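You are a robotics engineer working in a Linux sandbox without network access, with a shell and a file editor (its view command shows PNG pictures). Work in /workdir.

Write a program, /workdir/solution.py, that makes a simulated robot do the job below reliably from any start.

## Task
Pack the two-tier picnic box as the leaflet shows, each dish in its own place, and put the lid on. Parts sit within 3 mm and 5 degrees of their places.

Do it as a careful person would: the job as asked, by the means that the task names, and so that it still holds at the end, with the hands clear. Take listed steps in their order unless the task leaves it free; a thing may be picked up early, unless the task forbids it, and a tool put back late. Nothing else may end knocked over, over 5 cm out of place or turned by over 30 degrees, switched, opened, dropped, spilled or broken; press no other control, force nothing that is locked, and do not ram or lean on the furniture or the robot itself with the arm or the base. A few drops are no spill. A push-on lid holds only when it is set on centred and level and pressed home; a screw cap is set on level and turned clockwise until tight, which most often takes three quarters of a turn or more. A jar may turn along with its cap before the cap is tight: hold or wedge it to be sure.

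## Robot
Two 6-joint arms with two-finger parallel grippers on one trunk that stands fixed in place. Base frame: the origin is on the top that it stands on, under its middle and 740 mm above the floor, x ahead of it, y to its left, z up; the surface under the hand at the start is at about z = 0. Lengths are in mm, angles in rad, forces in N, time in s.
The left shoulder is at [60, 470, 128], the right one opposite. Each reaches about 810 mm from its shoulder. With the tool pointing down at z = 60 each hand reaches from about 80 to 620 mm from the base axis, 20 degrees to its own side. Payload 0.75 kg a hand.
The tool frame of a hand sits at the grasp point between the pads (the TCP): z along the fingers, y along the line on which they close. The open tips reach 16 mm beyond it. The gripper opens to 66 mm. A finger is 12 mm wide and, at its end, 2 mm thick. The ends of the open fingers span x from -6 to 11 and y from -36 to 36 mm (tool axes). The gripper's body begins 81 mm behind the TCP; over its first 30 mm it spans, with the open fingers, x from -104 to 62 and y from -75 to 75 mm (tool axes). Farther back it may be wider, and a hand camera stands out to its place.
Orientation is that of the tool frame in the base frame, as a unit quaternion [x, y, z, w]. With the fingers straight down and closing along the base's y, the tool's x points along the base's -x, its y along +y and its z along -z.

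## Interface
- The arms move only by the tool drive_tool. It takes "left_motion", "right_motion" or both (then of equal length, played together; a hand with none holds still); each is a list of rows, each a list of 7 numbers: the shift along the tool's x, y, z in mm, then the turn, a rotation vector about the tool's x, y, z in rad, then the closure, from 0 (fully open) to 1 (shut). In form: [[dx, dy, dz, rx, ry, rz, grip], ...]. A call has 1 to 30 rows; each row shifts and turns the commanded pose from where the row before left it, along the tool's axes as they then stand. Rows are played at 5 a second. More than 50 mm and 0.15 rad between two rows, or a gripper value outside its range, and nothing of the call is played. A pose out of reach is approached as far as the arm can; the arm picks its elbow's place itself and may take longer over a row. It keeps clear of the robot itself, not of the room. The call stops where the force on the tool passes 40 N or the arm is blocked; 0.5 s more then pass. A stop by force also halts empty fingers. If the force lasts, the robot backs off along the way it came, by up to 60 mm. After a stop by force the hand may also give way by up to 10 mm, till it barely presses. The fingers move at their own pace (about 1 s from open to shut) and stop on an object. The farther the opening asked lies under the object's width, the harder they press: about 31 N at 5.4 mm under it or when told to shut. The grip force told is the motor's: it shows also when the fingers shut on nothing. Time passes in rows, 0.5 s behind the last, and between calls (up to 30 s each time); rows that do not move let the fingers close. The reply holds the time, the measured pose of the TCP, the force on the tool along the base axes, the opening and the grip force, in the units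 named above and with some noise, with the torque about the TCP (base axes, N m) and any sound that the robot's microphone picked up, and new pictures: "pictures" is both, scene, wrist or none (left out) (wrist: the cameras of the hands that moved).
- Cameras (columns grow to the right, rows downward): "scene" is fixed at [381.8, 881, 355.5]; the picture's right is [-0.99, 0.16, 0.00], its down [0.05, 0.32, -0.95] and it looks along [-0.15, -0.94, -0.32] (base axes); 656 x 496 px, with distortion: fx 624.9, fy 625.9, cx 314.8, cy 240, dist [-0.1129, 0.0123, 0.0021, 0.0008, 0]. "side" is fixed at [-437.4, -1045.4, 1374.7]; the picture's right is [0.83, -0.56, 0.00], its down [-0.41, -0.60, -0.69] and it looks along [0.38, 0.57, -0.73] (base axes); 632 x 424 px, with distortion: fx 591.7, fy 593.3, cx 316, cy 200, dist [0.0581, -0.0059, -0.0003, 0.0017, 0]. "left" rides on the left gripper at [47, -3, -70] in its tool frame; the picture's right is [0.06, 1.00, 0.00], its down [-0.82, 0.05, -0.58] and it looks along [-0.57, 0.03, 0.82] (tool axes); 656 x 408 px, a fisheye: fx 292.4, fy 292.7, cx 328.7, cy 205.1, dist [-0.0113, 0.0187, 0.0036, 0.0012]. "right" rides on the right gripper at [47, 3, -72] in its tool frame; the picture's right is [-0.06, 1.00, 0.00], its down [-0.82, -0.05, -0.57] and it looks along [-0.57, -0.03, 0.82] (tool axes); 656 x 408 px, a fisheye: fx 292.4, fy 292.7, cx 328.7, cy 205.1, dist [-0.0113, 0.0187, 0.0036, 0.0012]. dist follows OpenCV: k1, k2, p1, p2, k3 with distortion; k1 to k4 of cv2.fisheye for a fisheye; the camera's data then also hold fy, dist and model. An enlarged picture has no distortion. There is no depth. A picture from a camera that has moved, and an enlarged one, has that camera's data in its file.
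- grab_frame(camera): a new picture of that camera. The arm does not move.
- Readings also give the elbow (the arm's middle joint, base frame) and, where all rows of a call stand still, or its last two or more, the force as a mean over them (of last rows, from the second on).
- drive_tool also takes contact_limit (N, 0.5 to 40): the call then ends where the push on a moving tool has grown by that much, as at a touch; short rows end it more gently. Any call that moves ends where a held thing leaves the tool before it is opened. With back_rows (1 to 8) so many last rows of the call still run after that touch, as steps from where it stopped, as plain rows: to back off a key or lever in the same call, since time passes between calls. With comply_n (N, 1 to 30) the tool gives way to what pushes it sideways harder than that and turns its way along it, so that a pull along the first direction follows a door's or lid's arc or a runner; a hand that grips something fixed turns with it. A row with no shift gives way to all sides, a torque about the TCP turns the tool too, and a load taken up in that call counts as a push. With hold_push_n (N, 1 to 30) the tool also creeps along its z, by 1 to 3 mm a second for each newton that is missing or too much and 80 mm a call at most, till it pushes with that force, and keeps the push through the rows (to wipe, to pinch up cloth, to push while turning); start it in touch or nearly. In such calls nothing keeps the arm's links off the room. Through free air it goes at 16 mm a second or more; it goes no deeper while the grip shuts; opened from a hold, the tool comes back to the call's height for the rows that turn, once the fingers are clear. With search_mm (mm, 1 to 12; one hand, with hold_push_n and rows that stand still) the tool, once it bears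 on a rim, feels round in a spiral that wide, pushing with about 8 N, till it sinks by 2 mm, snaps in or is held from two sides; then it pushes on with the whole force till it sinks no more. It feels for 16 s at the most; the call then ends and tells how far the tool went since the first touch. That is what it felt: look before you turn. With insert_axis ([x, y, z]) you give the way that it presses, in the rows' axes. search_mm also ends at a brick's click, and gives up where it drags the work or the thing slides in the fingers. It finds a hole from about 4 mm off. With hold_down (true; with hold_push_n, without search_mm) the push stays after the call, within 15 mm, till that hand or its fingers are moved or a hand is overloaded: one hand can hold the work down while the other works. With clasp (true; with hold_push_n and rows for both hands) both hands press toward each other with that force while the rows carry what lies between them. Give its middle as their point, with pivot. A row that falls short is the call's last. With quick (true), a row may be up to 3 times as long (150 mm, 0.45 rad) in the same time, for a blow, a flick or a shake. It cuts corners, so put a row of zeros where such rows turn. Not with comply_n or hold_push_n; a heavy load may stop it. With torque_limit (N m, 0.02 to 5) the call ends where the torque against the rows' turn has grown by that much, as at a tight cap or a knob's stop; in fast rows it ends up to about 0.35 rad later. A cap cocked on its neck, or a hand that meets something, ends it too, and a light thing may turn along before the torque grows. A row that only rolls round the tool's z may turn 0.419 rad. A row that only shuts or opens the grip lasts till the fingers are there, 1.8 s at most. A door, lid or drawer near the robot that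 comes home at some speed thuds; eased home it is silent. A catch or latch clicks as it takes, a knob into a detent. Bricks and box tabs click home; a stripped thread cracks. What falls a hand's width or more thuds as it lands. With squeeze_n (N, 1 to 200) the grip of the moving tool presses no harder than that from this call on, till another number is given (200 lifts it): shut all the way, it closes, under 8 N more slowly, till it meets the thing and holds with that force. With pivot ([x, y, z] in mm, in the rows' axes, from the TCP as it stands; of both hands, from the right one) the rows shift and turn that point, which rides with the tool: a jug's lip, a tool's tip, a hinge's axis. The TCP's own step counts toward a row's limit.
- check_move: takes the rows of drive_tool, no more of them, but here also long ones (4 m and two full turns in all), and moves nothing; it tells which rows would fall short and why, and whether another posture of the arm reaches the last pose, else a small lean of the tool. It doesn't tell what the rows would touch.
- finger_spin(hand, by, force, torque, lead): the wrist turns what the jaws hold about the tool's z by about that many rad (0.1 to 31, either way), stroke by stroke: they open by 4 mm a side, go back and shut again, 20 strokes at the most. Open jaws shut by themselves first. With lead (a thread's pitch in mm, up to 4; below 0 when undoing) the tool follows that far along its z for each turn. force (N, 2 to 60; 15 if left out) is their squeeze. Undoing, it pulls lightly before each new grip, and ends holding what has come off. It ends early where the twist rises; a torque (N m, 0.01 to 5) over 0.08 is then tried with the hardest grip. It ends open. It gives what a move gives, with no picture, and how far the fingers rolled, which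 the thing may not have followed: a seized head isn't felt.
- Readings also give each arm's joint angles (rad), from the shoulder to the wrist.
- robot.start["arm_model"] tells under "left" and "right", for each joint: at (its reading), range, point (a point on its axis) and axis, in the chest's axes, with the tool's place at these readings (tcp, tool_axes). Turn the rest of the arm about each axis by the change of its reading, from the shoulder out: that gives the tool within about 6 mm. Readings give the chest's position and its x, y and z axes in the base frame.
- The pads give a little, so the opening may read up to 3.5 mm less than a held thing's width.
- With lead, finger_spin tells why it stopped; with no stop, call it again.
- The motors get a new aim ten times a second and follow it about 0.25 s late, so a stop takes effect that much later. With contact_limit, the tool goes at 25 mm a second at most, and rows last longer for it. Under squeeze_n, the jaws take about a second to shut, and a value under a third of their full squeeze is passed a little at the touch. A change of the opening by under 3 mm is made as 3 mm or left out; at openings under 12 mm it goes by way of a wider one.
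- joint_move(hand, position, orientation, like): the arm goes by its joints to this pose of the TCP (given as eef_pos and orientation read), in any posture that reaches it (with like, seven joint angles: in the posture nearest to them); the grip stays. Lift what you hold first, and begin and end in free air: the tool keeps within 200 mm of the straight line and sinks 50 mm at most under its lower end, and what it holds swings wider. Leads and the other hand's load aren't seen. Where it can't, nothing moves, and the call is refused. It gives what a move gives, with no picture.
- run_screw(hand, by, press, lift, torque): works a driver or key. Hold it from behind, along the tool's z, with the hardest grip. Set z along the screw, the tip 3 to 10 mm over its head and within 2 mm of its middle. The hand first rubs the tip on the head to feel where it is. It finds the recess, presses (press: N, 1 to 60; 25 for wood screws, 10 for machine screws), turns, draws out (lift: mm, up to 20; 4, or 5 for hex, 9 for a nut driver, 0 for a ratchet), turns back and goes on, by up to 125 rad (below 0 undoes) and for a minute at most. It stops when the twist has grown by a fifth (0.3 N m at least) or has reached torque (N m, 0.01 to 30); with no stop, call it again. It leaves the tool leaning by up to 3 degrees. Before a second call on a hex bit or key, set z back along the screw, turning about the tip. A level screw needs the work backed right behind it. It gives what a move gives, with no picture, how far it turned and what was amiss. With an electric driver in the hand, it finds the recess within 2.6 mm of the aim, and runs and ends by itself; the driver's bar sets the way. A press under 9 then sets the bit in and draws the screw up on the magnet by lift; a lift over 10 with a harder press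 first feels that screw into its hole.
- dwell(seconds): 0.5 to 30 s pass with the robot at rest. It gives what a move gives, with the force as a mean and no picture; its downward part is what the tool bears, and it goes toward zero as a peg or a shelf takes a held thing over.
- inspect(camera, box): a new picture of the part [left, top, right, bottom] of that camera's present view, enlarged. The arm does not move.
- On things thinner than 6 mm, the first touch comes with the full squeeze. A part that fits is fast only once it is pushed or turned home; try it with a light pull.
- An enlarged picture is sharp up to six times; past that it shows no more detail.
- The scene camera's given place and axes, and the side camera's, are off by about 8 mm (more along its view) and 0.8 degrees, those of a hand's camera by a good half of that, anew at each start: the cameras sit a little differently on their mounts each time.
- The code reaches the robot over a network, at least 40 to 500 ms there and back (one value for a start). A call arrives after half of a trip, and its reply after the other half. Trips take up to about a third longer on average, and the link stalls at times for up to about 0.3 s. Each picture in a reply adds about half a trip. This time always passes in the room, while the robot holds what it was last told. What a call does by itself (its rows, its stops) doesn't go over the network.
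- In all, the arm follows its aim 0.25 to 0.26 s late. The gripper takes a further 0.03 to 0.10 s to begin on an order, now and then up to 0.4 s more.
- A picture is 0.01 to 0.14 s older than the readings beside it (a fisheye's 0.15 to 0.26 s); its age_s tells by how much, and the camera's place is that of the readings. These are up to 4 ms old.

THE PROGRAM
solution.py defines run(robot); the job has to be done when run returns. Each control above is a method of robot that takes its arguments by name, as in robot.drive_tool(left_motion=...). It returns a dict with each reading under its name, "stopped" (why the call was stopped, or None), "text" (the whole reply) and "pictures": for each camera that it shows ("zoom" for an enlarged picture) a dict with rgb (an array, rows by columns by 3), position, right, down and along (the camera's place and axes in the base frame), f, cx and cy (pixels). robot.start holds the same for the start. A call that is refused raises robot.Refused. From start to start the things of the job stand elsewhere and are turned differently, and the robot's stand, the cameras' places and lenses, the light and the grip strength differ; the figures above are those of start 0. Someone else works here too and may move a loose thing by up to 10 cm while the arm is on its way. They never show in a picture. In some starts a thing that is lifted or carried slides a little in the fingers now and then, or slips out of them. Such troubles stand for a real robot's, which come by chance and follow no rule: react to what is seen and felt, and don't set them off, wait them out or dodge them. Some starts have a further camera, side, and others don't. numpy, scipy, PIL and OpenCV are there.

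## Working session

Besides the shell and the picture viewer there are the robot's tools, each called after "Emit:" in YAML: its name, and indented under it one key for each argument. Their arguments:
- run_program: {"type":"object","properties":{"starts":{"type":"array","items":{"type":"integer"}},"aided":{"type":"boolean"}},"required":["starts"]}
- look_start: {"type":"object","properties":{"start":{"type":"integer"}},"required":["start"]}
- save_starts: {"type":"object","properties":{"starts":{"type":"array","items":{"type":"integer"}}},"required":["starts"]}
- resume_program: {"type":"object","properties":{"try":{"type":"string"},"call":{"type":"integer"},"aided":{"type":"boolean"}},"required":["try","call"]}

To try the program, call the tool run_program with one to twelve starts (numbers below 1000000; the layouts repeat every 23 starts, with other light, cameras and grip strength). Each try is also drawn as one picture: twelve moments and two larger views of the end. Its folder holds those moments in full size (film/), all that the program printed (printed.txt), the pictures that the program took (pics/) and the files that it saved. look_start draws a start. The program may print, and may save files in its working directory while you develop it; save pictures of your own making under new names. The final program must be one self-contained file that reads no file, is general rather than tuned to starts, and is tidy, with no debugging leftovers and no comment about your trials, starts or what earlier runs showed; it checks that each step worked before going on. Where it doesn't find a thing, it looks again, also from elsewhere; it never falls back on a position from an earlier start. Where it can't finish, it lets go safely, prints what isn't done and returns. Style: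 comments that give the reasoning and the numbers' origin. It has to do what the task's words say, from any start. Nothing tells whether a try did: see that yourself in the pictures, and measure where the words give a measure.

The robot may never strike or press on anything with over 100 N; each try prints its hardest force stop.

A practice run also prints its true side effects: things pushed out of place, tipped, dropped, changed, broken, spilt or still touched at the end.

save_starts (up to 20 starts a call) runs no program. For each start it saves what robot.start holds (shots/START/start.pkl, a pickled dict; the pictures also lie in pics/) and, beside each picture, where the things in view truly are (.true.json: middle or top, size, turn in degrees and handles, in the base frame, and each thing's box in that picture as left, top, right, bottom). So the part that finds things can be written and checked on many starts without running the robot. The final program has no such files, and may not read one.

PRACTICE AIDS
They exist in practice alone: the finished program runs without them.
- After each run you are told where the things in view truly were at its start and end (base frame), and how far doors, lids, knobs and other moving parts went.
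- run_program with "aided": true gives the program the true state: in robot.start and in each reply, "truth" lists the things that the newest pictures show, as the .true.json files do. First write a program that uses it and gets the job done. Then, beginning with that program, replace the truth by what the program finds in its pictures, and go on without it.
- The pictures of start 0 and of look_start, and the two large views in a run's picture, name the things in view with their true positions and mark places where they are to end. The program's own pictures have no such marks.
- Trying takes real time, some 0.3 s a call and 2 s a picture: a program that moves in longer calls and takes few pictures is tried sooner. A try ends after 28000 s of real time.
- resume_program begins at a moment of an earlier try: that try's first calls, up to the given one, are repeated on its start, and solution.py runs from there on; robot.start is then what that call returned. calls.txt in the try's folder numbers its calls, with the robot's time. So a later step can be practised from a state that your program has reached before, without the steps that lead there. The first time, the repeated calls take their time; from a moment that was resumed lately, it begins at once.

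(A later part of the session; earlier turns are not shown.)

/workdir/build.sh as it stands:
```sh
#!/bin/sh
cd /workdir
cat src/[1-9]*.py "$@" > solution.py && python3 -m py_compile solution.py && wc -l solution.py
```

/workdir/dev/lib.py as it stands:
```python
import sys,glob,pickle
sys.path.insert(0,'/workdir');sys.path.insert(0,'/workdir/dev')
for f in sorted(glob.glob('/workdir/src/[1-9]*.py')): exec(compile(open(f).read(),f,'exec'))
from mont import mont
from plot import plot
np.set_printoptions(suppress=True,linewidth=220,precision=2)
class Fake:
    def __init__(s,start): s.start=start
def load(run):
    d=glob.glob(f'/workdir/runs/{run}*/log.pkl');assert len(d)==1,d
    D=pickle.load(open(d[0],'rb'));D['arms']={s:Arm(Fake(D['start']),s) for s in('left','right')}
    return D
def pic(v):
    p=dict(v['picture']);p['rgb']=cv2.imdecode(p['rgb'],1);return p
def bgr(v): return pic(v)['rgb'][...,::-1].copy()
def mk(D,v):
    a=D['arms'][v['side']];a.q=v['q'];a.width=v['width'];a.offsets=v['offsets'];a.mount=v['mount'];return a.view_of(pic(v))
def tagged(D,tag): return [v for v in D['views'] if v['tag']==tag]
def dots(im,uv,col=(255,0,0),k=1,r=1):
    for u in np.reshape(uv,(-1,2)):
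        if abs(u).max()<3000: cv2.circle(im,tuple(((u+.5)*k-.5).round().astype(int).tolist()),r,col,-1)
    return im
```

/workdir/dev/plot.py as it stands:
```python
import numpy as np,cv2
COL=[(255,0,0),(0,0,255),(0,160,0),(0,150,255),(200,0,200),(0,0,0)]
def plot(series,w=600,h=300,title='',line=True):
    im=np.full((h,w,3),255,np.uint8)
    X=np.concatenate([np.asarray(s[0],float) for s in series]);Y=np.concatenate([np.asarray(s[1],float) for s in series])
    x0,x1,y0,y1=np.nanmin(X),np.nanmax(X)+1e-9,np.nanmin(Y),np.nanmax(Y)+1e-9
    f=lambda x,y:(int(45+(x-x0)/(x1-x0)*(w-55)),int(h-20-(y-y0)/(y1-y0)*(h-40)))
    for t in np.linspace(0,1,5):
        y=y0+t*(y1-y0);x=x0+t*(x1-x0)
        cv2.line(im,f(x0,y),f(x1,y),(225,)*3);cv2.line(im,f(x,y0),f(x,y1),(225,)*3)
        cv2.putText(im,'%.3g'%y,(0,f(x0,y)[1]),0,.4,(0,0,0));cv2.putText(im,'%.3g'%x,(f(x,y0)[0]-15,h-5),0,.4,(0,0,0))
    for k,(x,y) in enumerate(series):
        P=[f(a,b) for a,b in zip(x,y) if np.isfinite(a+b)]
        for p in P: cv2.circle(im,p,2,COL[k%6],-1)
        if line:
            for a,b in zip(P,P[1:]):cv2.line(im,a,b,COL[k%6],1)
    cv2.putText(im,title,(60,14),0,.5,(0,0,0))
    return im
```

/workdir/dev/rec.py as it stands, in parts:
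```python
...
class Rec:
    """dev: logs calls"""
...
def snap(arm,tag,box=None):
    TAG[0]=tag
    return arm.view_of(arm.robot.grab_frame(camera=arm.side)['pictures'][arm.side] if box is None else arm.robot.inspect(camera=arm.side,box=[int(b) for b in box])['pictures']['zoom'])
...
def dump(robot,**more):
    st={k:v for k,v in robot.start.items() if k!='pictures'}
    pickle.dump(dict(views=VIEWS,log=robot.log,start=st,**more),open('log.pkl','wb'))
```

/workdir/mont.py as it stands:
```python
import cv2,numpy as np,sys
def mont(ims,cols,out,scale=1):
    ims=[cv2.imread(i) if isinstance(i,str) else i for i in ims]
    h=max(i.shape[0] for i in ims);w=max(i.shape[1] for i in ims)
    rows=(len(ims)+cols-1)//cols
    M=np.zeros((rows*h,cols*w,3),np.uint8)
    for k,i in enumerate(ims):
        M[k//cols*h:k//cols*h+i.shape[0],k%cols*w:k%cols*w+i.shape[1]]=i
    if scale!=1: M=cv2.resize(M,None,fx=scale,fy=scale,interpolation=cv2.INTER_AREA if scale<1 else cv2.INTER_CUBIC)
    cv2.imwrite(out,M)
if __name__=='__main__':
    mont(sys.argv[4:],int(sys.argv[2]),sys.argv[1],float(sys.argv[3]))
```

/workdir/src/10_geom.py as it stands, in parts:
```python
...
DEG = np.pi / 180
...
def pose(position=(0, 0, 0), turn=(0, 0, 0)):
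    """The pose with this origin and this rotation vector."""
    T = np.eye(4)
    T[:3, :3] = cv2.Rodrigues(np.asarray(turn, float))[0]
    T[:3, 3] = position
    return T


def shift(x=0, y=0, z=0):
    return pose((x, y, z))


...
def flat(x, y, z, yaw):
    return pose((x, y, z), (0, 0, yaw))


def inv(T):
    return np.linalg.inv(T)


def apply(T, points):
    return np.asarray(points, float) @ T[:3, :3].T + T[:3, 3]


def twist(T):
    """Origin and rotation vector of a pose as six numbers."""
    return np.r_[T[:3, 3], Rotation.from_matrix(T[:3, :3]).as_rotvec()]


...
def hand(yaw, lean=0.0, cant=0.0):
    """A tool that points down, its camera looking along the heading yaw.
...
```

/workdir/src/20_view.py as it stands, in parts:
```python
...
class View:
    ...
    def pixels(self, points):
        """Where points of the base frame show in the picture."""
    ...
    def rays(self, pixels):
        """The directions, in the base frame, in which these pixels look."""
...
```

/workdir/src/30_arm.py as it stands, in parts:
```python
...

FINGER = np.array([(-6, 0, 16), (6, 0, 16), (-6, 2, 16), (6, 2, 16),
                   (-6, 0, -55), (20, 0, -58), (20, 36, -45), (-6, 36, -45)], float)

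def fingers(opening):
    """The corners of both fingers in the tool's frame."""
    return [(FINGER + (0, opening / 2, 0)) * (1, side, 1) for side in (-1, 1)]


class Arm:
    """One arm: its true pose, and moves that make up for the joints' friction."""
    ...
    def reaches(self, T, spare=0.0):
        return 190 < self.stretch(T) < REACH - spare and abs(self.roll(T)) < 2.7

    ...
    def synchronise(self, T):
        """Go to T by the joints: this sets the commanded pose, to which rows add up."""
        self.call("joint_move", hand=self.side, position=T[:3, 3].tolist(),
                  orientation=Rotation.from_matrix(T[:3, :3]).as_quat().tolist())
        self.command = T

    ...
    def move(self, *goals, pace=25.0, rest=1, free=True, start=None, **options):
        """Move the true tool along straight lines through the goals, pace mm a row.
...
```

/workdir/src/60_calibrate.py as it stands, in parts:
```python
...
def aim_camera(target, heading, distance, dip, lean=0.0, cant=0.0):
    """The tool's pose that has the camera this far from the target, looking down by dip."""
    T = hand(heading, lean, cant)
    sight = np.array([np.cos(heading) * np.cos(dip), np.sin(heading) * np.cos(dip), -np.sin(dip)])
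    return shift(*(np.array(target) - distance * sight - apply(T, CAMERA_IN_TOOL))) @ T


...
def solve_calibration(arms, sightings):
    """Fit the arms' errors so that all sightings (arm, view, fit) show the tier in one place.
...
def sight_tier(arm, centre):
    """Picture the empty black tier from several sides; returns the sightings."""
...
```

View /workdir/v/a.png

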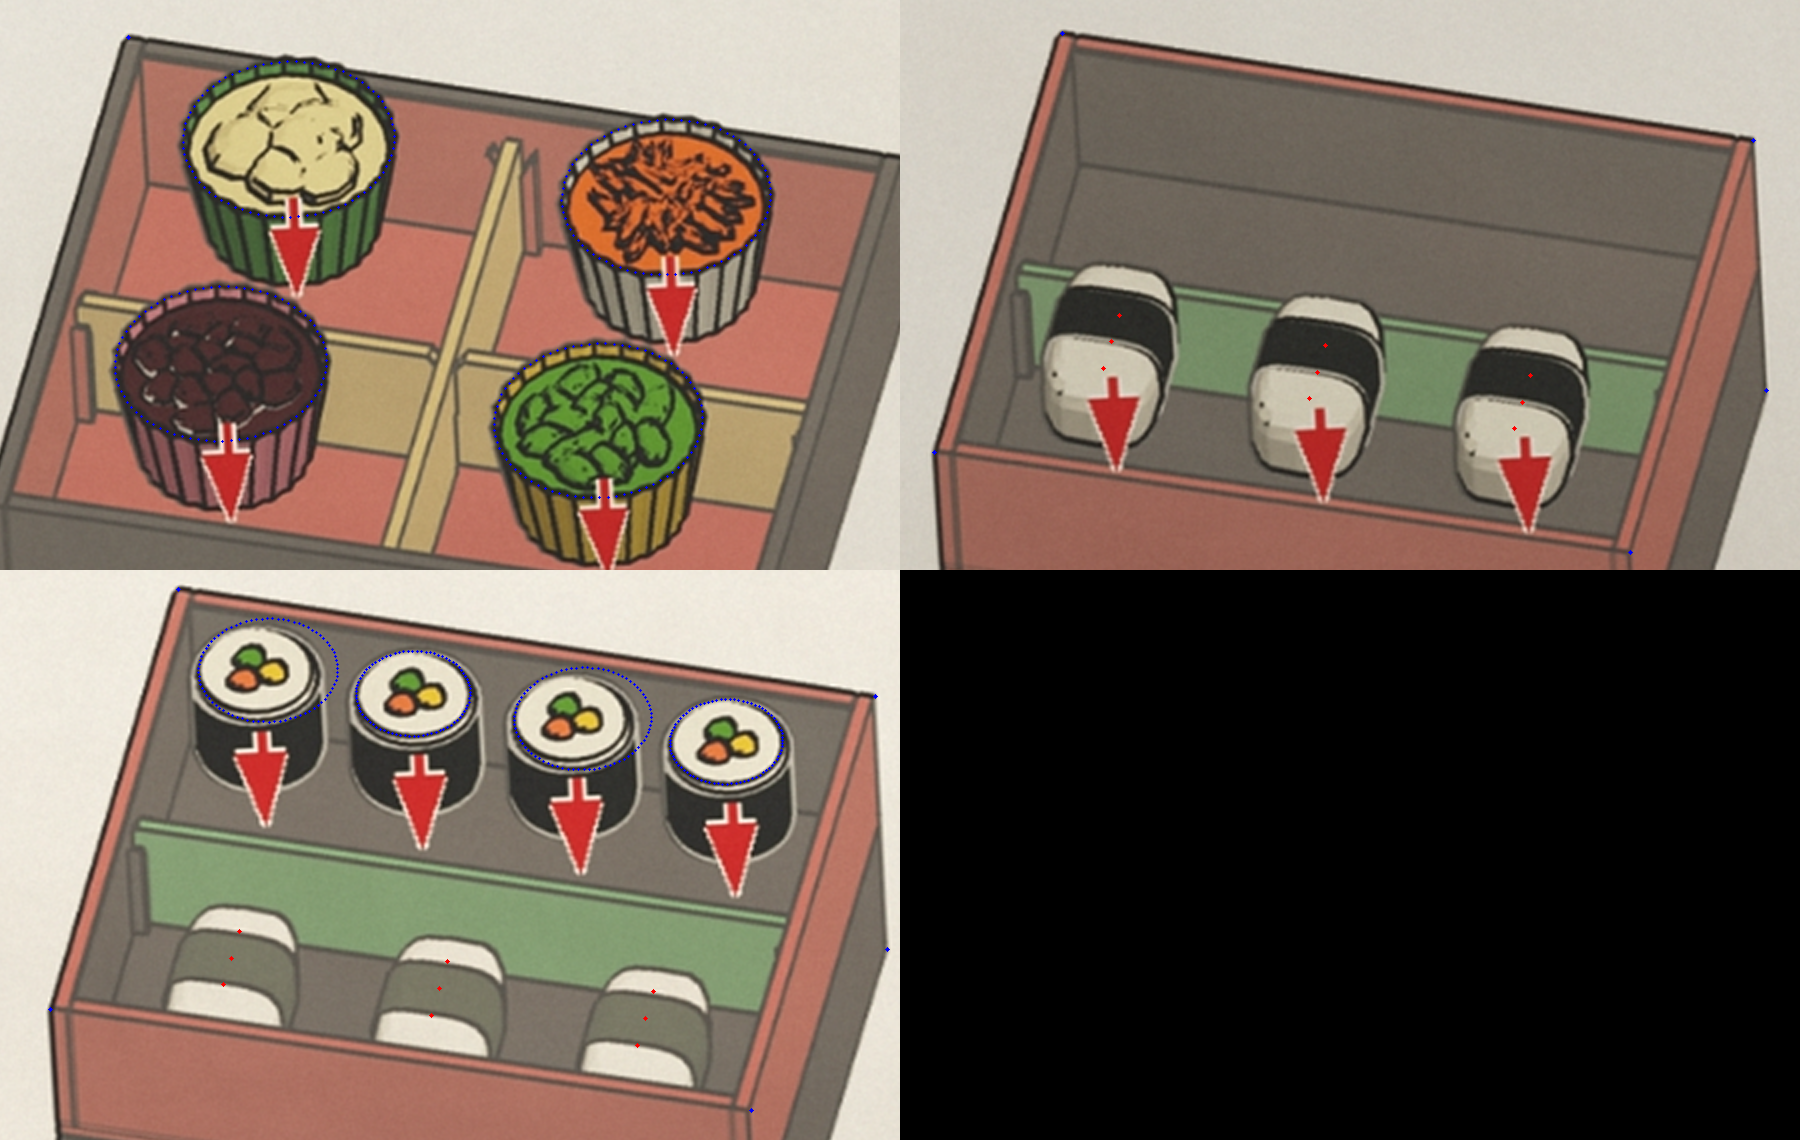

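```bash
cd /workdir && cat > dev/t8.py <<'E'
exec(open('dev/lib.py').read())
D=load('013');tier=flat(332.41,-2.562,0,-1.57643)
def hit(w,u,T,axis,val):
    Ti=inv(T);o=apply(Ti,w.pose[:3,3]);d=w.rays(np.array(u,float))@Ti[:3,:3].T
    return o+d*((val-o[axis])/d[...,axis])[...,None]
w=mk(D,tagged(D,'ribS')[0]);print('top',hit(w,[(289,325),(320,325),(334,330),(367,322),(380,320),(403,319)],tier,2,35),hit(w,[(330,366),(330,420)],tier,2,52))
w=mk(D,tagged(D,'ribS2')[0]);o=np.array((656,0))
print('front',hit(w,np.array([(931,142),(966,141),(1010,138),(1044,137),(969,329),(1018,326),(926,376),(938,376),(1049,369),(1061,369)])-o,tier,0,89))
print('wall',hit(w,np.array([(800,176),(1200,155),(935,403),(1000,505)])-o,tier,0,93))
w=mk(D,tagged(D,'ribL2')[0]);o=np.array((1312,0))
print('front',hit(w,np.array([(1583,137),(1618,136),(1664,132),(1698,131),(1619,326),(1669,323),(1578,374),(1590,374),(1700,368),(1712,368)])-o,tier,1,69))
print('wall',hit(w,np.array([(1400,175),(1900,147),(1585,401),(1640,506)])-o,tier,1,73))
v=tagged(D,'finger0')[0];w=mk(D,v);o=np.array((0,656))
print('f0 inner',hit(w,np.array([(305,782),(348,785)])-o,v['other'],1,34))
print('f0',hit(w,np.array([(241,995),(198,1050),(237,1103),(469,1075),(432,1113),(237,1167),(428,1175)])-o,v['other'],1,50))
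print('cam',hit(w,np.array([(124,1160),(82,1210),(123,1243),(167,1195)])-o,v['other'],1,10))
v=tagged(D,'finger90')[0];w=mk(D,v);o=np.array((656,656))
print('f90',hit(w,np.array([(864,820),(872,826),(1116,836),(1127,841)])-o,v['other'],0,0))
print('f90',hit(w,np.array([(800,915),(760,975),(735,1020),(728,1085),(1165,920),(1205,990),(1227,1050),(1233,1105),(667,1157),(1280,1185)])-o,v['other'],0,-10))
ims=[]
for t in('finger0','finger90','finger45'):
    v=tagged(D,t)[0];w=mk(D,v);im=(255*(bgr(v)/255)**.6).astype(np.uint8)
    F=np.array([(-6,0,16),(6,0,16),(-6,2,16),(6,2,16),(-30,0,-52),(28,0,-52),(-30,0,-62),(28,0,-62),(-24,27,-45),(24,27,-45),(-28,27,-62),(28,27,-62)],float)
    for s in(-1,1): dots(im,w.pixels(apply(v['other'],(F+(0,33,0))*(1,s,1))),(0,255,0) if s>0 else (0,255,255),1,3)
    ims.append(im)
mont(ims,3,'v/a.png')
E
python3 dev/t8.py
```

```text
top [[89.55 -4.97 35.  ]
 [89.7  -1.87 35.  ]
 [90.24 -0.5  35.  ]
 [89.64  2.85 35.  ]
 [89.51  4.15 35.  ]
 [89.53  6.45 35.  ]] [[93.75 -0.11 52.  ]
 [98.48 -0.39 52.  ]]
front [[89.   -5.32  6.31]
 [89.   -1.63  6.45]
 [89.    2.99  6.35]
 [89.    6.55  6.49]
 [89.   -1.64 34.44]
 [89.    2.88 34.37]
 [89.   -5.56 40.13]
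 [89.   -4.49 40.21]
 [89.    5.47 40.03]
 [89.    6.54 40.1 ]]
wall [[ 93.   -19.66   5.88]
 [ 93.    23.05   5.93]
 [ 93.    -5.05  39.74]
 [ 93.     0.58  51.94]]
front [[ 5.66 69.    6.53]
 [ 1.99 69.    6.7 ]
 [-2.82 69.    6.49]
 [-6.37 69.    6.65]
 [ 1.94 69.   34.42]
 [-2.66 69.   34.39]
 [ 5.61 69.   40.12]
 [ 4.54 69.   40.2 ]
 [-5.28 69.   40.2 ]
 [-6.34 69.   40.27]]
wall [[ 25.57  73.     6.2 ]
 [-27.57  73.     6.35]
 [  5.34  73.    39.75]
 [  0.47  73.    52.03]]
f0 inner [[ 8.79 34.   16.52]
 [-1.03 34.   16.35]]
f0 [[ 20.28  50.   -35.35]
 [ 28.73  50.   -47.14]
 [ 20.25  50.   -57.82]
 [-28.    50.   -50.04]
 [-20.51  50.   -58.31]
 [ 19.75  50.   -71.1 ]
 [-20.15  50.   -71.31]]
cam [[ 51.24  10.   -71.69]
 [ 61.31  10.   -84.75]
 [ 50.68  10.   -92.76]
 [ 40.05  10.   -80.19]]
f90 [[  0.    35.11  17.22]
 [  0.    32.94  15.76]
 [  0.   -31.88  17.07]
 [  0.   -34.89  15.92]]
f90 [[-10.    48.52 -11.09]
 [-10.    57.74 -26.71]
 [-10.    63.39 -38.32]
 [-10.    64.33 -54.69]
 [-10.   -43.91  -7.05]
 [-10.   -55.09 -24.36]
 [-10.   -61.52 -39.41]
 [-10.   -63.76 -53.41]
 [-10.    78.53 -73.43]
 [-10.   -76.94 -73.33]]
```

View /workdir/v/a.png

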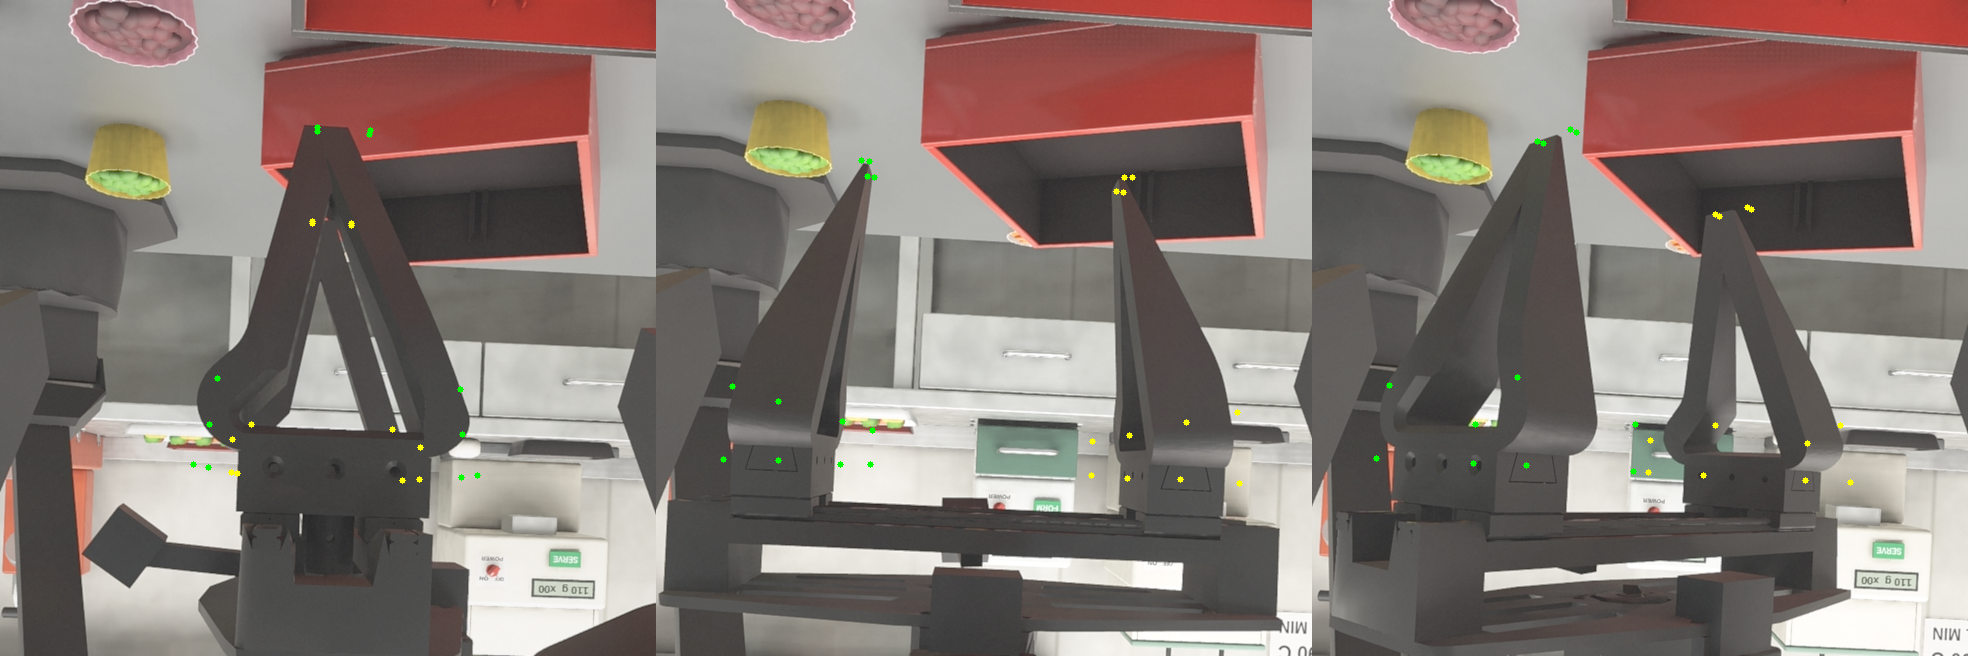

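```bash
cd /workdir && python3 - <<'E'
p='/workdir/src/30_arm.py';s=open(p).read()
a=s.index('FINGER = ');b=s.index('\n\n\ndef fingers')
s=s[:a]+'''# A finger is a wedge. Per cross-section, measured in the other hand's pictures:
# z, least x, greatest x and thickness, in the tool's frame.
FINGER_SECTIONS = np.array([(16, -1.5, 9.5, 2), (-36, -22, 21, 25.5), (-47, -28, 29, 28), (-60, -26, 26, 28)])
FINGER = np.array([(x, y, z) for z, *xs, thick in FINGER_SECTIONS for x in xs for y in (0, thick)])
PAD_X = 3.5     # the pads' middle lies this far toward the camera from the TCP'''+s[b:]
open(p,'w').write(s)
E
cat > dev/e8.py <<'E'
def run(robot):
    robot=Rec(robot)
    try: body(robot)
    finally: dump(robot)
def body(robot):
    A={s:Arm(robot,s) for s in('left','right')};L,R=A['left'],A['right']
    park={s:shift(230,a.sign*400,280)@hand(0) for s,a in A.items()}
    for s,a in A.items(): a.synchronise(park[s])
    S=[];TAG[0]='cal'
    for s,a in A.items():
        S+=sight_tier(a,(338,0));a.move(park[s])
    tier,bad=solve_calibration([L,R],S);print(twist(tier)[[0,1,5]].round(2),round(bad,2),len(S))
    truth={}
    def go(a,T,tag):
        if not a.reaches(T): return False
        a.move(T,rest=2);snap(a,tag)
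        for t in robot.last_truth: truth[(t['name'],round(t['centre'][0]/30),round(t['centre'][1]/30))]=t
        return True
    for a in(R,L):
        for x,y,z in[(270,300,340),(130,300,340),(140,60,300)][:3 if a is R else 2]:
            go(a,aim_camera((x,a.sign*y,0),0,z,90*DEG,-15*DEG),'survey')
        seen={}
        for t in list(truth.values()):
            n=t['name'];P=(*t['centre'][:2],t['foot_top_z'][1])
            if (a is R)!=('cup' in n or 'red' in n or 'long' in n): continue
            seen[n]=seen.get(n,0)+1
            if seen[n]>2 or n in('green divider','short gold divider'):continue
            hd=np.arctan2(P[1]-a.shoulder[1],P[0]-60)
            if 'tier' in n or 'lid' in n: go(a,aim_camera(P,t['yaw']*DEG+(np.pi if a is R else 0),210,68*DEG,-5*DEG),n)
            elif 'long' in n:
                go(a,aim_camera(P,t['yaw']*DEG+np.pi,210,68*DEG,-5*DEG),n);go(a,aim_camera(P,t['yaw']*DEG+np.pi/2,200,78*DEG,-5*DEG),n)
            else: go(a,aim_camera(P,hd*.6,165,82*DEG,-5*DEG),n)
        a.move(park[a.side])
E
./build.sh dev/rec.py dev/e8.py
```

```text
690 solution.py
```

Emit:
run_program:
  starts: [0,1,2,3,5,6,7,9,10,11]
  aided: true

```text
start 0: the program ran to its end; ended at 118 s after 68 calls; force stops 0; side effects: none; picture: runs/014_start0/film.png
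truly, at the start (base frame, mm): red tier middle [366.0, -277.0, 29.0], turned -76.0 degrees; black lid middle [63.0, 236.0, 21.0], turned -79.0 degrees; long gold divider middle [145.0, -9.0, 25.0], turned -109.0 degrees; short gold divider middle [183.0, -22.0, 25.0], turned -109.0 degrees; green divider middle [107.0, 4.0, 25.0], turned -109.0 degrees; black bean cup middle [200.0, -158.0, 17.0], turned 83.0 degrees; green bean cup middle [166.0, -318.0, 17.0], turned 89.0 degrees; potato salad cup middle [132.0, -236.0, 17.0], turned 77.0 degrees; carrot salad cup middle [220.0, -440.0, 17.0], turned 90.0 degrees; rice barrel middle [317.0, 223.0, 19.0], turned -90.0 degrees; rice barrel middle [321.0, 298.0, 19.0], turned -97.0 degrees; rice barrel middle [326.0, 373.0, 19.0], turned -92.0 degrees; sushi roll middle [394.0, 197.0, 18.0], turned 86.0 degrees; sushi roll middle [398.0, 261.0, 18.0], turned 156.0 degrees; sushi roll middle [402.0, 325.0, 18.0], turned -134.0 degrees; sushi roll middle [406.0, 389.0, 18.0], turned -64.0 degrees
truly, at the end (base frame, mm): red tier middle [366.0, -277.0, 29.0], turned -76.0 degrees; black lid middle [63.0, 236.0, 21.0], turned -79.0 degrees; long gold divider middle [145.0, -9.0, 25.0], turned -109.0 degrees; short gold divider middle [183.0, -22.0, 25.0], turned -109.0 degrees; green divider middle [107.0, 4.0, 25.0], turned -109.0 degrees; black bean cup middle [200.0, -158.0, 17.0], turned 83.0 degrees; green bean cup middle [166.0, -318.0, 17.0], turned 89.0 degrees; potato salad cup middle [132.0, -236.0, 17.0], turned 77.0 degrees; carrot salad cup middle [220.0, -440.0, 17.0], turned 90.0 degrees; rice barrel middle [317.0, 223.0, 19.0], turned -90.0 degrees; rice barrel middle [321.0, 298.0, 19.0], turned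 -97.0 degrees; rice barrel middle [326.0, 373.0, 19.0], turned -92.0 degrees; sushi roll middle [394.0, 197.0, 18.0], turned 86.0 degrees; sushi roll middle [398.0, 261.0, 18.0], turned 156.0 degrees; sushi roll middle [402.0, 325.0, 18.0], turned -134.0 degrees; sushi roll middle [406.0, 389.0, 18.0], turned -64.0 degrees
[337.45  -1.68  -1.59] 1.43 14

start 1: the program ran to its end; ended at 128 s after 68 calls; force stops 0; side effects: none; picture: runs/014_start1/film.png
truly, at the start (base frame, mm): red tier middle [371.0, -274.0, 29.0], turned -79.0 degrees; black lid middle [67.0, 245.0, 21.0], turned -91.0 degrees; long gold divider middle [162.0, 37.0, 25.0], turned -77.0 degrees; short gold divider middle [201.0, 46.0, 25.0], turned -77.0 degrees; green divider middle [123.0, 28.0, 25.0], turned -77.0 degrees; black bean cup middle [206.0, -164.0, 17.0], turned 85.0 degrees; green bean cup middle [125.0, -272.0, 17.0], turned 71.0 degrees; potato salad cup middle [93.0, -124.0, 17.0], turned 115.0 degrees; carrot salad cup middle [210.0, -316.0, 17.0], turned 114.0 degrees; rice barrel middle [300.0, 196.0, 19.0], turned -94.0 degrees; rice barrel middle [311.0, 270.0, 19.0], turned -101.0 degrees; rice barrel middle [322.0, 344.0, 19.0], turned -96.0 degrees; sushi roll middle [376.0, 164.0, 18.0], turned 82.0 degrees; sushi roll middle [385.0, 227.0, 18.0], turned 152.0 degrees; sushi roll middle [394.0, 291.0, 18.0], turned -138.0 degrees; sushi roll middle [403.0, 354.0, 18.0], turned -68.0 degrees
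truly, at the end (base frame, mm): red tier middle [371.0, -274.0, 29.0], turned -79.0 degrees; black lid middle [67.0, 245.0, 21.0], turned -91.0 degrees; long gold divider middle [162.0, 37.0, 25.0], turned -77.0 degrees; short gold divider middle [201.0, 46.0, 25.0], turned -77.0 degrees; green divider middle [123.0, 28.0, 25.0], turned -77.0 degrees; black bean cup middle [206.0, -164.0, 17.0], turned 85.0 degrees; green bean cup middle [125.0, -272.0, 17.0], turned 71.0 degrees; potato salad cup middle [93.0, -124.0, 17.0], turned 115.0 degrees; carrot salad cup middle [210.0, -316.0, 17.0], turned 114.0 degrees; rice barrel middle [300.0, 196.0, 19.0], turned -94.0 degrees; rice barrel middle [311.0, 270.0, 19.0], turned -101.0 degrees; rice barrel middle [322.0, 344.0, 19.0], turned -96.0 degrees; sushi roll middle [376.0, 164.0, 18.0], turned 82.0 degrees; sushi roll middle [385.0, 227.0, 18.0], turned 152.0 degrees; sushi roll middle [394.0, 291.0, 18.0], turned -138.0 degrees; sushi roll middle [403.0, 354.0, 18.0], turned -68.0 degrees
[338.64  -2.84  -1.58] 1.39 14

start 2: the program ran to its end; ended at 115 s after 68 calls; force stops 0; side effects: none; picture: runs/014_start2/film.png
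truly, at the start (base frame, mm): red tier middle [380.0, -249.0, 29.0], turned -79.0 degrees; black lid middle [148.0, 251.0, 21.0], turned -102.0 degrees; long gold divider middle [136.0, 12.0, 25.0], turned -115.0 degrees; short gold divider middle [172.0, -5.0, 25.0], turned -115.0 degrees; green divider middle [100.0, 29.0, 25.0], turned -115.0 degrees; black bean cup middle [208.0, -119.0, 17.0], turned 97.0 degrees; green bean cup middle [225.0, -323.0, 17.0], turned 94.0 degrees; potato salad cup middle [126.0, -198.0, 17.0], turned 102.0 degrees; carrot salad cup middle [78.0, -321.0, 17.0], turned 73.0 degrees; rice barrel middle [353.0, 231.0, 19.0], turned -86.0 degrees; rice barrel middle [353.0, 306.0, 19.0], turned -93.0 degrees; rice barrel middle [353.0, 381.0, 19.0], turned -88.0 degrees; sushi roll middle [432.0, 210.0, 18.0], turned 90.0 degrees; sushi roll middle [432.0, 274.0, 18.0], turned 160.0 degrees; sushi roll middle [432.0, 338.0, 18.0], turned -130.0 degrees; sushi roll middle [432.0, 402.0, 18.0], turned -60.0 degrees
truly, at the end (base frame, mm): red tier middle [380.0, -249.0, 29.0], turned -79.0 degrees; black lid middle [148.0, 251.0, 21.0], turned -102.0 degrees; long gold divider middle [136.0, 12.0, 25.0], turned -115.0 degrees; short gold divider middle [172.0, -5.0, 25.0], turned -115.0 degrees; green divider middle [100.0, 29.0, 25.0], turned -115.0 degrees; black bean cup middle [208.0, -119.0, 17.0], turned 97.0 degrees; green bean cup middle [225.0, -323.0, 17.0], turned 94.0 degrees; potato salad cup middle [126.0, -198.0, 17.0], turned 102.0 degrees; carrot salad cup middle [78.0, -321.0, 17.0], turned 73.0 degrees; rice barrel middle [353.0, 231.0, 19.0], turned -86.0 degrees; rice barrel middle [353.0, 306.0, 19.0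], turned -93.0 degrees; rice barrel middle [353.0, 381.0, 19.0], turned -88.0 degrees; sushi roll middle [432.0, 210.0, 18.0], turned 90.0 degrees; sushi roll middle [432.0, 274.0, 18.0], turned 160.0 degrees; sushi roll middle [432.0, 338.0, 18.0], turned -130.0 degrees; sushi roll middle [432.0, 402.0, 18.0], turned -60.0 degrees
[ 3.3674e+02  2.1000e-01 -1.5700e+00] 1.37 14

start 3: the program ran to its end; ended at 126 s after 68 calls; force stops 0; side effects: none; picture: runs/014_start3/film.png
truly, at the start (base frame, mm): red tier middle [381.0, -231.0, 29.0], turned -101.0 degrees; black lid middle [113.0, 244.0, 21.0], turned -90.0 degrees; long gold divider middle [165.0, -8.0, 25.0], turned -94.0 degrees; short gold divider middle [205.0, -11.0, 25.0], turned -94.0 degrees; green divider middle [125.0, -5.0, 25.0], turned -94.0 degrees; black bean cup middle [225.0, -170.0, 17.0], turned 91.0 degrees; green bean cup middle [209.0, -318.0, 17.0], turned 86.0 degrees; potato salad cup middle [102.0, -194.0, 17.0], turned 116.0 degrees; carrot salad cup middle [307.0, -461.0, 17.0], turned 86.0 degrees; rice barrel middle [332.0, 196.0, 19.0], turned -82.0 degrees; rice barrel middle [328.0, 270.0, 19.0], turned -89.0 degrees; rice barrel middle [323.0, 345.0, 19.0], turned -84.0 degrees; sushi roll middle [413.0, 180.0, 18.0], turned 94.0 degrees; sushi roll middle [409.0, 244.0, 18.0], turned 164.0 degrees; sushi roll middle [404.0, 307.0, 18.0], turned -126.0 degrees; sushi roll middle [400.0, 371.0, 18.0], turned -56.0 degrees
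truly, at the end (base frame, mm): red tier middle [381.0, -231.0, 29.0], turned -101.0 degrees; black lid middle [113.0, 244.0, 21.0], turned -90.0 degrees; long gold divider middle [165.0, -8.0, 25.0], turned -94.0 degrees; short gold divider middle [205.0, -11.0, 25.0], turned -94.0 degrees; green divider middle [125.0, -5.0, 25.0], turned -94.0 degrees; black bean cup middle [225.0, -170.0, 17.0], turned 91.0 degrees; green bean cup middle [209.0, -318.0, 17.0], turned 86.0 degrees; potato salad cup middle [102.0, -194.0, 17.0], turned 116.0 degrees; carrot salad cup middle [307.0, -461.0, 17.0], turned 86.0 degrees; rice barrel middle [332.0, 196.0, 19.0], turned -82.0 degrees; rice barrel middle [328.0, 270.0, 19.0], turned -89.0 degrees; rice barrel middle [323.0, 345.0, 19.0], turned -84.0 degrees; sushi roll middle [413.0, 180.0, 18.0], turned 94.0 degrees; sushi roll middle [409.0, 244.0, 18.0], turned 164.0 degrees; sushi roll middle [404.0, 307.0, 18.0], turned -126.0 degrees; sushi roll middle [400.0, 371.0, 18.0], turned -56.0 degrees
[337.71  -6.76  -1.59] 1.42 14

start 5: the program ran to its end; ended at 140 s after 68 calls; force stops 0; side effects: none; picture: runs/014_start5/film.png
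truly, at the start (base frame, mm): red tier middle [349.0, -257.0, 29.0], turned -75.0 degrees; black lid middle [122.0, 248.0, 21.0], turned -99.0 degrees; long gold divider middle [175.0, 25.0, 25.0], turned -97.0 degrees; short gold divider middle [215.0, 20.0, 25.0], turned -97.0 degrees; green divider middle [136.0, 30.0, 25.0], turned -97.0 degrees; black bean cup middle [136.0, -159.0, 17.0], turned 122.0 degrees; green bean cup middle [107.0, -275.0, 17.0], turned 62.0 degrees; potato salad cup middle [184.0, -282.0, 17.0], turned 90.0 degrees; carrot salad cup middle [248.0, -457.0, 17.0], turned 64.0 degrees; rice barrel middle [306.0, 248.0, 19.0], turned -92.0 degrees; rice barrel middle [314.0, 322.0, 19.0], turned -99.0 degrees; rice barrel middle [322.0, 397.0, 19.0], turned -94.0 degrees; sushi roll middle [382.0, 218.0, 18.0], turned 84.0 degrees; sushi roll middle [389.0, 282.0, 18.0], turned 154.0 degrees; sushi roll middle [396.0, 345.0, 18.0], turned -136.0 degrees; sushi roll middle [403.0, 409.0, 18.0], turned -66.0 degrees
truly, at the end (base frame, mm): red tier middle [349.0, -257.0, 29.0], turned -75.0 degrees; black lid middle [122.0, 248.0, 21.0], turned -99.0 degrees; long gold divider middle [175.0, 25.0, 25.0], turned -97.0 degrees; short gold divider middle [215.0, 20.0, 25.0], turned -97.0 degrees; green divider middle [136.0, 30.0, 25.0], turned -97.0 degrees; black bean cup middle [136.0, -159.0, 17.0], turned 122.0 degrees; green bean cup middle [107.0, -275.0, 17.0], turned 62.0 degrees; potato salad cup middle [184.0, -282.0, 17.0], turned 90.0 degrees; carrot salad cup middle [248.0, -457.0, 17.0], turned 64.0 degrees; rice barrel middle [306.0, 248.0, 19.0], turned -92.0 degrees; rice barrel middle [314.0, 322.0, 19.0], turned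 -99.0 degrees; rice barrel middle [322.0, 397.0, 19.0], turned -94.0 degrees; sushi roll middle [382.0, 218.0, 18.0], turned 84.0 degrees; sushi roll middle [389.0, 282.0, 18.0], turned 154.0 degrees; sushi roll middle [396.0, 345.0, 18.0], turned -136.0 degrees; sushi roll middle [403.0, 409.0, 18.0], turned -66.0 degrees
[336.48   1.06  -1.57] 1.33 14

start 6: the program ran to its end; ended at 110 s after 68 calls; force stops 0; side effects: none; picture: runs/014_start6/film.png
truly, at the start (base frame, mm): red tier middle [388.0, -226.0, 29.0], turned -95.0 degrees; black lid middle [107.0, 244.0, 21.0], turned -61.0 degrees; long gold divider middle [157.0, -25.0, 25.0], turned -108.0 degrees; short gold divider middle [195.0, -37.0, 25.0], turned -108.0 degrees; green divider middle [119.0, -12.0, 25.0], turned -108.0 degrees; black bean cup middle [186.0, -164.0, 17.0], turned 72.0 degrees; green bean cup middle [91.0, -211.0, 17.0], turned 78.0 degrees; potato salad cup middle [216.0, -294.0, 17.0], turned 83.0 degrees; carrot salad cup middle [95.0, -328.0, 17.0], turned 87.0 degrees; rice barrel middle [329.0, 201.0, 19.0], turned -76.0 degrees; rice barrel middle [316.0, 275.0, 19.0], turned -83.0 degrees; rice barrel middle [303.0, 349.0, 19.0], turned -78.0 degrees; sushi roll middle [410.0, 195.0, 18.0], turned 100.0 degrees; sushi roll middle [399.0, 258.0, 18.0], turned 170.0 degrees; sushi roll middle [388.0, 321.0, 18.0], turned -120.0 degrees; sushi roll middle [377.0, 384.0, 18.0], turned -50.0 degrees
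truly, at the end (base frame, mm): red tier middle [388.0, -226.0, 29.0], turned -95.0 degrees; black lid middle [107.0, 244.0, 21.0], turned -61.0 degrees; long gold divider middle [157.0, -25.0, 25.0], turned -108.0 degrees; short gold divider middle [195.0, -37.0, 25.0], turned -108.0 degrees; green divider middle [119.0, -12.0, 25.0], turned -108.0 degrees; black bean cup middle [186.0, -164.0, 17.0], turned 72.0 degrees; green bean cup middle [91.0, -211.0, 17.0], turned 78.0 degrees; potato salad cup middle [216.0, -294.0, 17.0], turned 83.0 degrees; carrot salad cup middle [95.0, -328.0, 17.0], turned 87.0 degrees; rice barrel middle [329.0, 201.0, 19.0], turned -76.0 degrees; rice barrel middle [316.0, 275.0, 19.0], turned -83.0 degrees; rice barrel middle [303.0, 349.0, 19.0], turned -78.0 degrees; sushi roll middle [410.0, 195.0, 18.0], turned 100.0 degrees; sushi roll middle [399.0, 258.0, 18.0], turned 170.0 degrees; sushi roll middle [388.0, 321.0, 18.0], turned -120.0 degrees; sushi roll middle [377.0, 384.0, 18.0], turned -50.0 degrees
[340.63   1.47  -1.58] 1.68 13

start 7: the program ran to its end; ended at 115 s after 68 calls; force stops 0; side effects: none; picture: runs/014_start7/film.png
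truly, at the start (base frame, mm): red tier middle [358.0, -255.0, 29.0], turned -93.0 degrees; black lid middle [114.0, 255.0, 21.0], turned -72.0 degrees; long gold divider middle [171.0, 16.0, 25.0], turned -80.0 degrees; short gold divider middle [211.0, 23.0, 25.0], turned -80.0 degrees; green divider middle [132.0, 9.0, 25.0], turned -80.0 degrees; black bean cup middle [207.0, -138.0, 17.0], turned 109.0 degrees; green bean cup middle [110.0, -222.0, 17.0], turned 120.0 degrees; potato salad cup middle [198.0, -287.0, 17.0], turned 77.0 degrees; carrot salad cup middle [192.0, -383.0, 17.0], turned 106.0 degrees; rice barrel middle [323.0, 214.0, 19.0], turned -88.0 degrees; rice barrel middle [325.0, 289.0, 19.0], turned -95.0 degrees; rice barrel middle [327.0, 364.0, 19.0], turned -90.0 degrees; sushi roll middle [401.0, 190.0, 18.0], turned 88.0 degrees; sushi roll middle [403.0, 254.0, 18.0], turned 158.0 degrees; sushi roll middle [405.0, 318.0, 18.0], turned -132.0 degrees; sushi roll middle [407.0, 382.0, 18.0], turned -62.0 degrees
truly, at the end (base frame, mm): red tier middle [358.0, -255.0, 29.0], turned -93.0 degrees; black lid middle [114.0, 255.0, 21.0], turned -72.0 degrees; long gold divider middle [171.0, 16.0, 25.0], turned -80.0 degrees; short gold divider middle [211.0, 23.0, 25.0], turned -80.0 degrees; green divider middle [132.0, 9.0, 25.0], turned -80.0 degrees; black bean cup middle [207.0, -138.0, 17.0], turned 109.0 degrees; green bean cup middle [110.0, -222.0, 17.0], turned 120.0 degrees; potato salad cup middle [198.0, -287.0, 17.0], turned 77.0 degrees; carrot salad cup middle [192.0, -383.0, 17.0], turned 106.0 degrees; rice barrel middle [323.0, 214.0, 19.0], turned -88.0 degrees; rice barrel middle [325.0, 289.0, 19.0], turned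 -95.0 degrees; rice barrel middle [327.0, 364.0, 19.0], turned -90.0 degrees; sushi roll middle [401.0, 190.0, 18.0], turned 88.0 degrees; sushi roll middle [403.0, 254.0, 18.0], turned 158.0 degrees; sushi roll middle [405.0, 318.0, 18.0], turned -132.0 degrees; sushi roll middle [407.0, 382.0, 18.0], turned -62.0 degrees
[339.81   1.62  -1.56] 1.29 14

start 9: the program ran to its end; ended at 113 s after 68 calls; force stops 0; side effects: none; picture: runs/014_start9/film.png
truly, at the start (base frame, mm): red tier middle [385.0, -223.0, 29.0], turned -89.0 degrees; black lid middle [121.0, 227.0, 21.0], turned -90.0 degrees; long gold divider middle [167.0, 12.0, 25.0], turned -91.0 degrees; short gold divider middle [207.0, 12.0, 25.0], turned -91.0 degrees; green divider middle [127.0, 13.0, 25.0], turned -91.0 degrees; black bean cup middle [256.0, -153.0, 17.0], turned 89.0 degrees; green bean cup middle [101.0, -247.0, 17.0], turned 68.0 degrees; potato salad cup middle [208.0, -276.0, 17.0], turned 119.0 degrees; carrot salad cup middle [90.0, -331.0, 17.0], turned 86.0 degrees; rice barrel middle [333.0, 237.0, 19.0], turned -75.0 degrees; rice barrel middle [319.0, 311.0, 19.0], turned -82.0 degrees; rice barrel middle [304.0, 385.0, 19.0], turned -77.0 degrees; sushi roll middle [415.0, 232.0, 18.0], turned 101.0 degrees; sushi roll middle [402.0, 295.0, 18.0], turned 171.0 degrees; sushi roll middle [390.0, 358.0, 18.0], turned -119.0 degrees; sushi roll middle [377.0, 421.0, 18.0], turned -49.0 degrees
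truly, at the end (base frame, mm): red tier middle [385.0, -223.0, 29.0], turned -89.0 degrees; black lid middle [121.0, 227.0, 21.0], turned -90.0 degrees; long gold divider middle [167.0, 12.0, 25.0], turned -91.0 degrees; short gold divider middle [207.0, 12.0, 25.0], turned -91.0 degrees; green divider middle [127.0, 13.0, 25.0], turned -91.0 degrees; black bean cup middle [256.0, -153.0, 17.0], turned 89.0 degrees; green bean cup middle [101.0, -247.0, 17.0], turned 68.0 degrees; potato salad cup middle [208.0, -276.0, 17.0], turned 119.0 degrees; carrot salad cup middle [90.0, -331.0, 17.0], turned 86.0 degrees; rice barrel middle [333.0, 237.0, 19.0], turned -75.0 degrees; rice barrel middle [319.0, 311.0, 19.0], turned -82.0 degrees; rice barrel middle [304.0, 385.0, 19.0], turned -77.0 degrees; sushi roll middle [415.0, 232.0, 18.0], turned 101.0 degrees; sushi roll middle [402.0, 295.0, 18.0], turned 171.0 degrees; sushi roll middle [390.0, 358.0, 18.0], turned -119.0 degrees; sushi roll middle [377.0, 421.0, 18.0], turned -49.0 degrees
[ 3.4664e+02  9.0000e-02 -1.5700e+00] 1.63 14

start 10: the program ran to its end; ended at 114 s after 68 calls; force stops 0; side effects: none; picture: runs/014_start10/film.png
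truly, at the start (base frame, mm): red tier middle [351.0, -260.0, 29.0], turned -109.0 degrees; black lid middle [81.0, 236.0, 21.0], turned -88.0 degrees; long gold divider middle [143.0, 11.0, 25.0], turned -77.0 degrees; short gold divider middle [182.0, 20.0, 25.0], turned -77.0 degrees; green divider middle [104.0, 3.0, 25.0], turned -77.0 degrees; black bean cup middle [180.0, -157.0, 17.0], turned 72.0 degrees; green bean cup middle [87.0, -213.0, 17.0], turned 61.0 degrees; potato salad cup middle [192.0, -286.0, 17.0], turned 100.0 degrees; carrot salad cup middle [98.0, -303.0, 17.0], turned 129.0 degrees; rice barrel middle [310.0, 238.0, 19.0], turned -89.0 degrees; rice barrel middle [314.0, 313.0, 19.0], turned -96.0 degrees; rice barrel middle [318.0, 388.0, 19.0], turned -91.0 degrees; sushi roll middle [388.0, 213.0, 18.0], turned 87.0 degrees; sushi roll middle [392.0, 277.0, 18.0], turned 157.0 degrees; sushi roll middle [395.0, 341.0, 18.0], turned -133.0 degrees; sushi roll middle [398.0, 405.0, 18.0], turned -63.0 degrees
truly, at the end (base frame, mm): red tier middle [351.0, -260.0, 29.0], turned -109.0 degrees; black lid middle [81.0, 236.0, 21.0], turned -88.0 degrees; long gold divider middle [143.0, 11.0, 25.0], turned -77.0 degrees; short gold divider middle [182.0, 20.0, 25.0], turned -77.0 degrees; green divider middle [104.0, 3.0, 25.0], turned -77.0 degrees; black bean cup middle [180.0, -157.0, 17.0], turned 72.0 degrees; green bean cup middle [87.0, -213.0, 17.0], turned 61.0 degrees; potato salad cup middle [192.0, -286.0, 17.0], turned 100.0 degrees; carrot salad cup middle [98.0, -303.0, 17.0], turned 129.0 degrees; rice barrel middle [310.0, 238.0, 19.0], turned -89.0 degrees; rice barrel middle [314.0, 313.0, 19.0], turned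 -96.0 degrees; rice barrel middle [318.0, 388.0, 19.0], turned -91.0 degrees; sushi roll middle [388.0, 213.0, 18.0], turned 87.0 degrees; sushi roll middle [392.0, 277.0, 18.0], turned 157.0 degrees; sushi roll middle [395.0, 341.0, 18.0], turned -133.0 degrees; sushi roll middle [398.0, 405.0, 18.0], turned -63.0 degrees
[348.24  -0.87  -1.57] 1.35 14

start 11: the program ran to its end; ended at 139 s after 68 calls; force stops 0; side effects: none; picture: runs/014_start11/film.png
truly, at the start (base frame, mm): red tier middle [338.0, -257.0, 29.0], turned -82.0 degrees; black lid middle [113.0, 223.0, 21.0], turned -80.0 degrees; long gold divider middle [153.0, -13.0, 25.0], turned -88.0 degrees; short gold divider middle [193.0, -12.0, 25.0], turned -88.0 degrees; green divider middle [113.0, -14.0, 25.0], turned -88.0 degrees; black bean cup middle [199.0, -157.0, 17.0], turned 82.0 degrees; green bean cup middle [152.0, -314.0, 17.0], turned 93.0 degrees; potato salad cup middle [118.0, -228.0, 17.0], turned 85.0 degrees; carrot salad cup middle [308.0, -412.0, 17.0], turned 105.0 degrees; rice barrel middle [308.0, 225.0, 19.0], turned -91.0 degrees; rice barrel middle [315.0, 299.0, 19.0], turned -98.0 degrees; rice barrel middle [322.0, 374.0, 19.0], turned -93.0 degrees; sushi roll middle [385.0, 197.0, 18.0], turned 85.0 degrees; sushi roll middle [391.0, 260.0, 18.0], turned 155.0 degrees; sushi roll middle [397.0, 324.0, 18.0], turned -135.0 degrees; sushi roll middle [403.0, 388.0, 18.0], turned -65.0 degrees
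truly, at the end (base frame, mm): red tier middle [338.0, -257.0, 29.0], turned -82.0 degrees; black lid middle [113.0, 223.0, 21.0], turned -80.0 degrees; long gold divider middle [153.0, -13.0, 25.0], turned -88.0 degrees; short gold divider middle [193.0, -12.0, 25.0], turned -88.0 degrees; green divider middle [113.0, -14.0, 25.0], turned -88.0 degrees; black bean cup middle [199.0, -157.0, 17.0], turned 82.0 degrees; green bean cup middle [152.0, -314.0, 17.0], turned 93.0 degrees; potato salad cup middle [118.0, -228.0, 17.0], turned 85.0 degrees; carrot salad cup middle [308.0, -412.0, 17.0], turned 105.0 degrees; rice barrel middle [308.0, 225.0, 19.0], turned -91.0 degrees; rice barrel middle [315.0, 299.0, 19.0], turned -98.0 degrees; rice barrel middle [322.0, 374.0, 19.0], turned -93.0 degrees; sushi roll middle [385.0, 197.0, 18.0], turned 85.0 degrees; sushi roll middle [391.0, 260.0, 18.0], turned 155.0 degrees; sushi roll middle [397.0, 324.0, 18.0], turned -135.0 degrees; sushi roll middle [403.0, 388.0, 18.0], turned -65.0 degrees
[335.87   3.91  -1.56] 1.52 14
```

```bash
cd /workdir && cat > dev/t9.py <<'E'
exec(open('dev/lib.py').read())
ims=[];im2=[]
for s in(0,1,2,3,5,6,7,9,10,11):
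    D=load(f'014_start{s}/'[:-1]+'/..//014_start%d'%s) if 0 else None
    D=pickle.load(open(f'runs/014_start{s}/log.pkl','rb'))
    S=tagged(D,'survey');ims+=[bgr(S[i])[:300] for i in(1,3,4)]
    row=[]
    for t in('potato salad cup','carrot salad cup','black bean cup','green bean cup','sushi roll','rice barrel'):
        v=tagged(D,t)[0];row.append(bgr(v)[0:150,255:405])
    im2+=row
mont(ims[:15],3,'v/a.png',.8);mont(im2,12,'v/b.png',1)
E
python3 dev/t9.py
```

```text
(no output)
```

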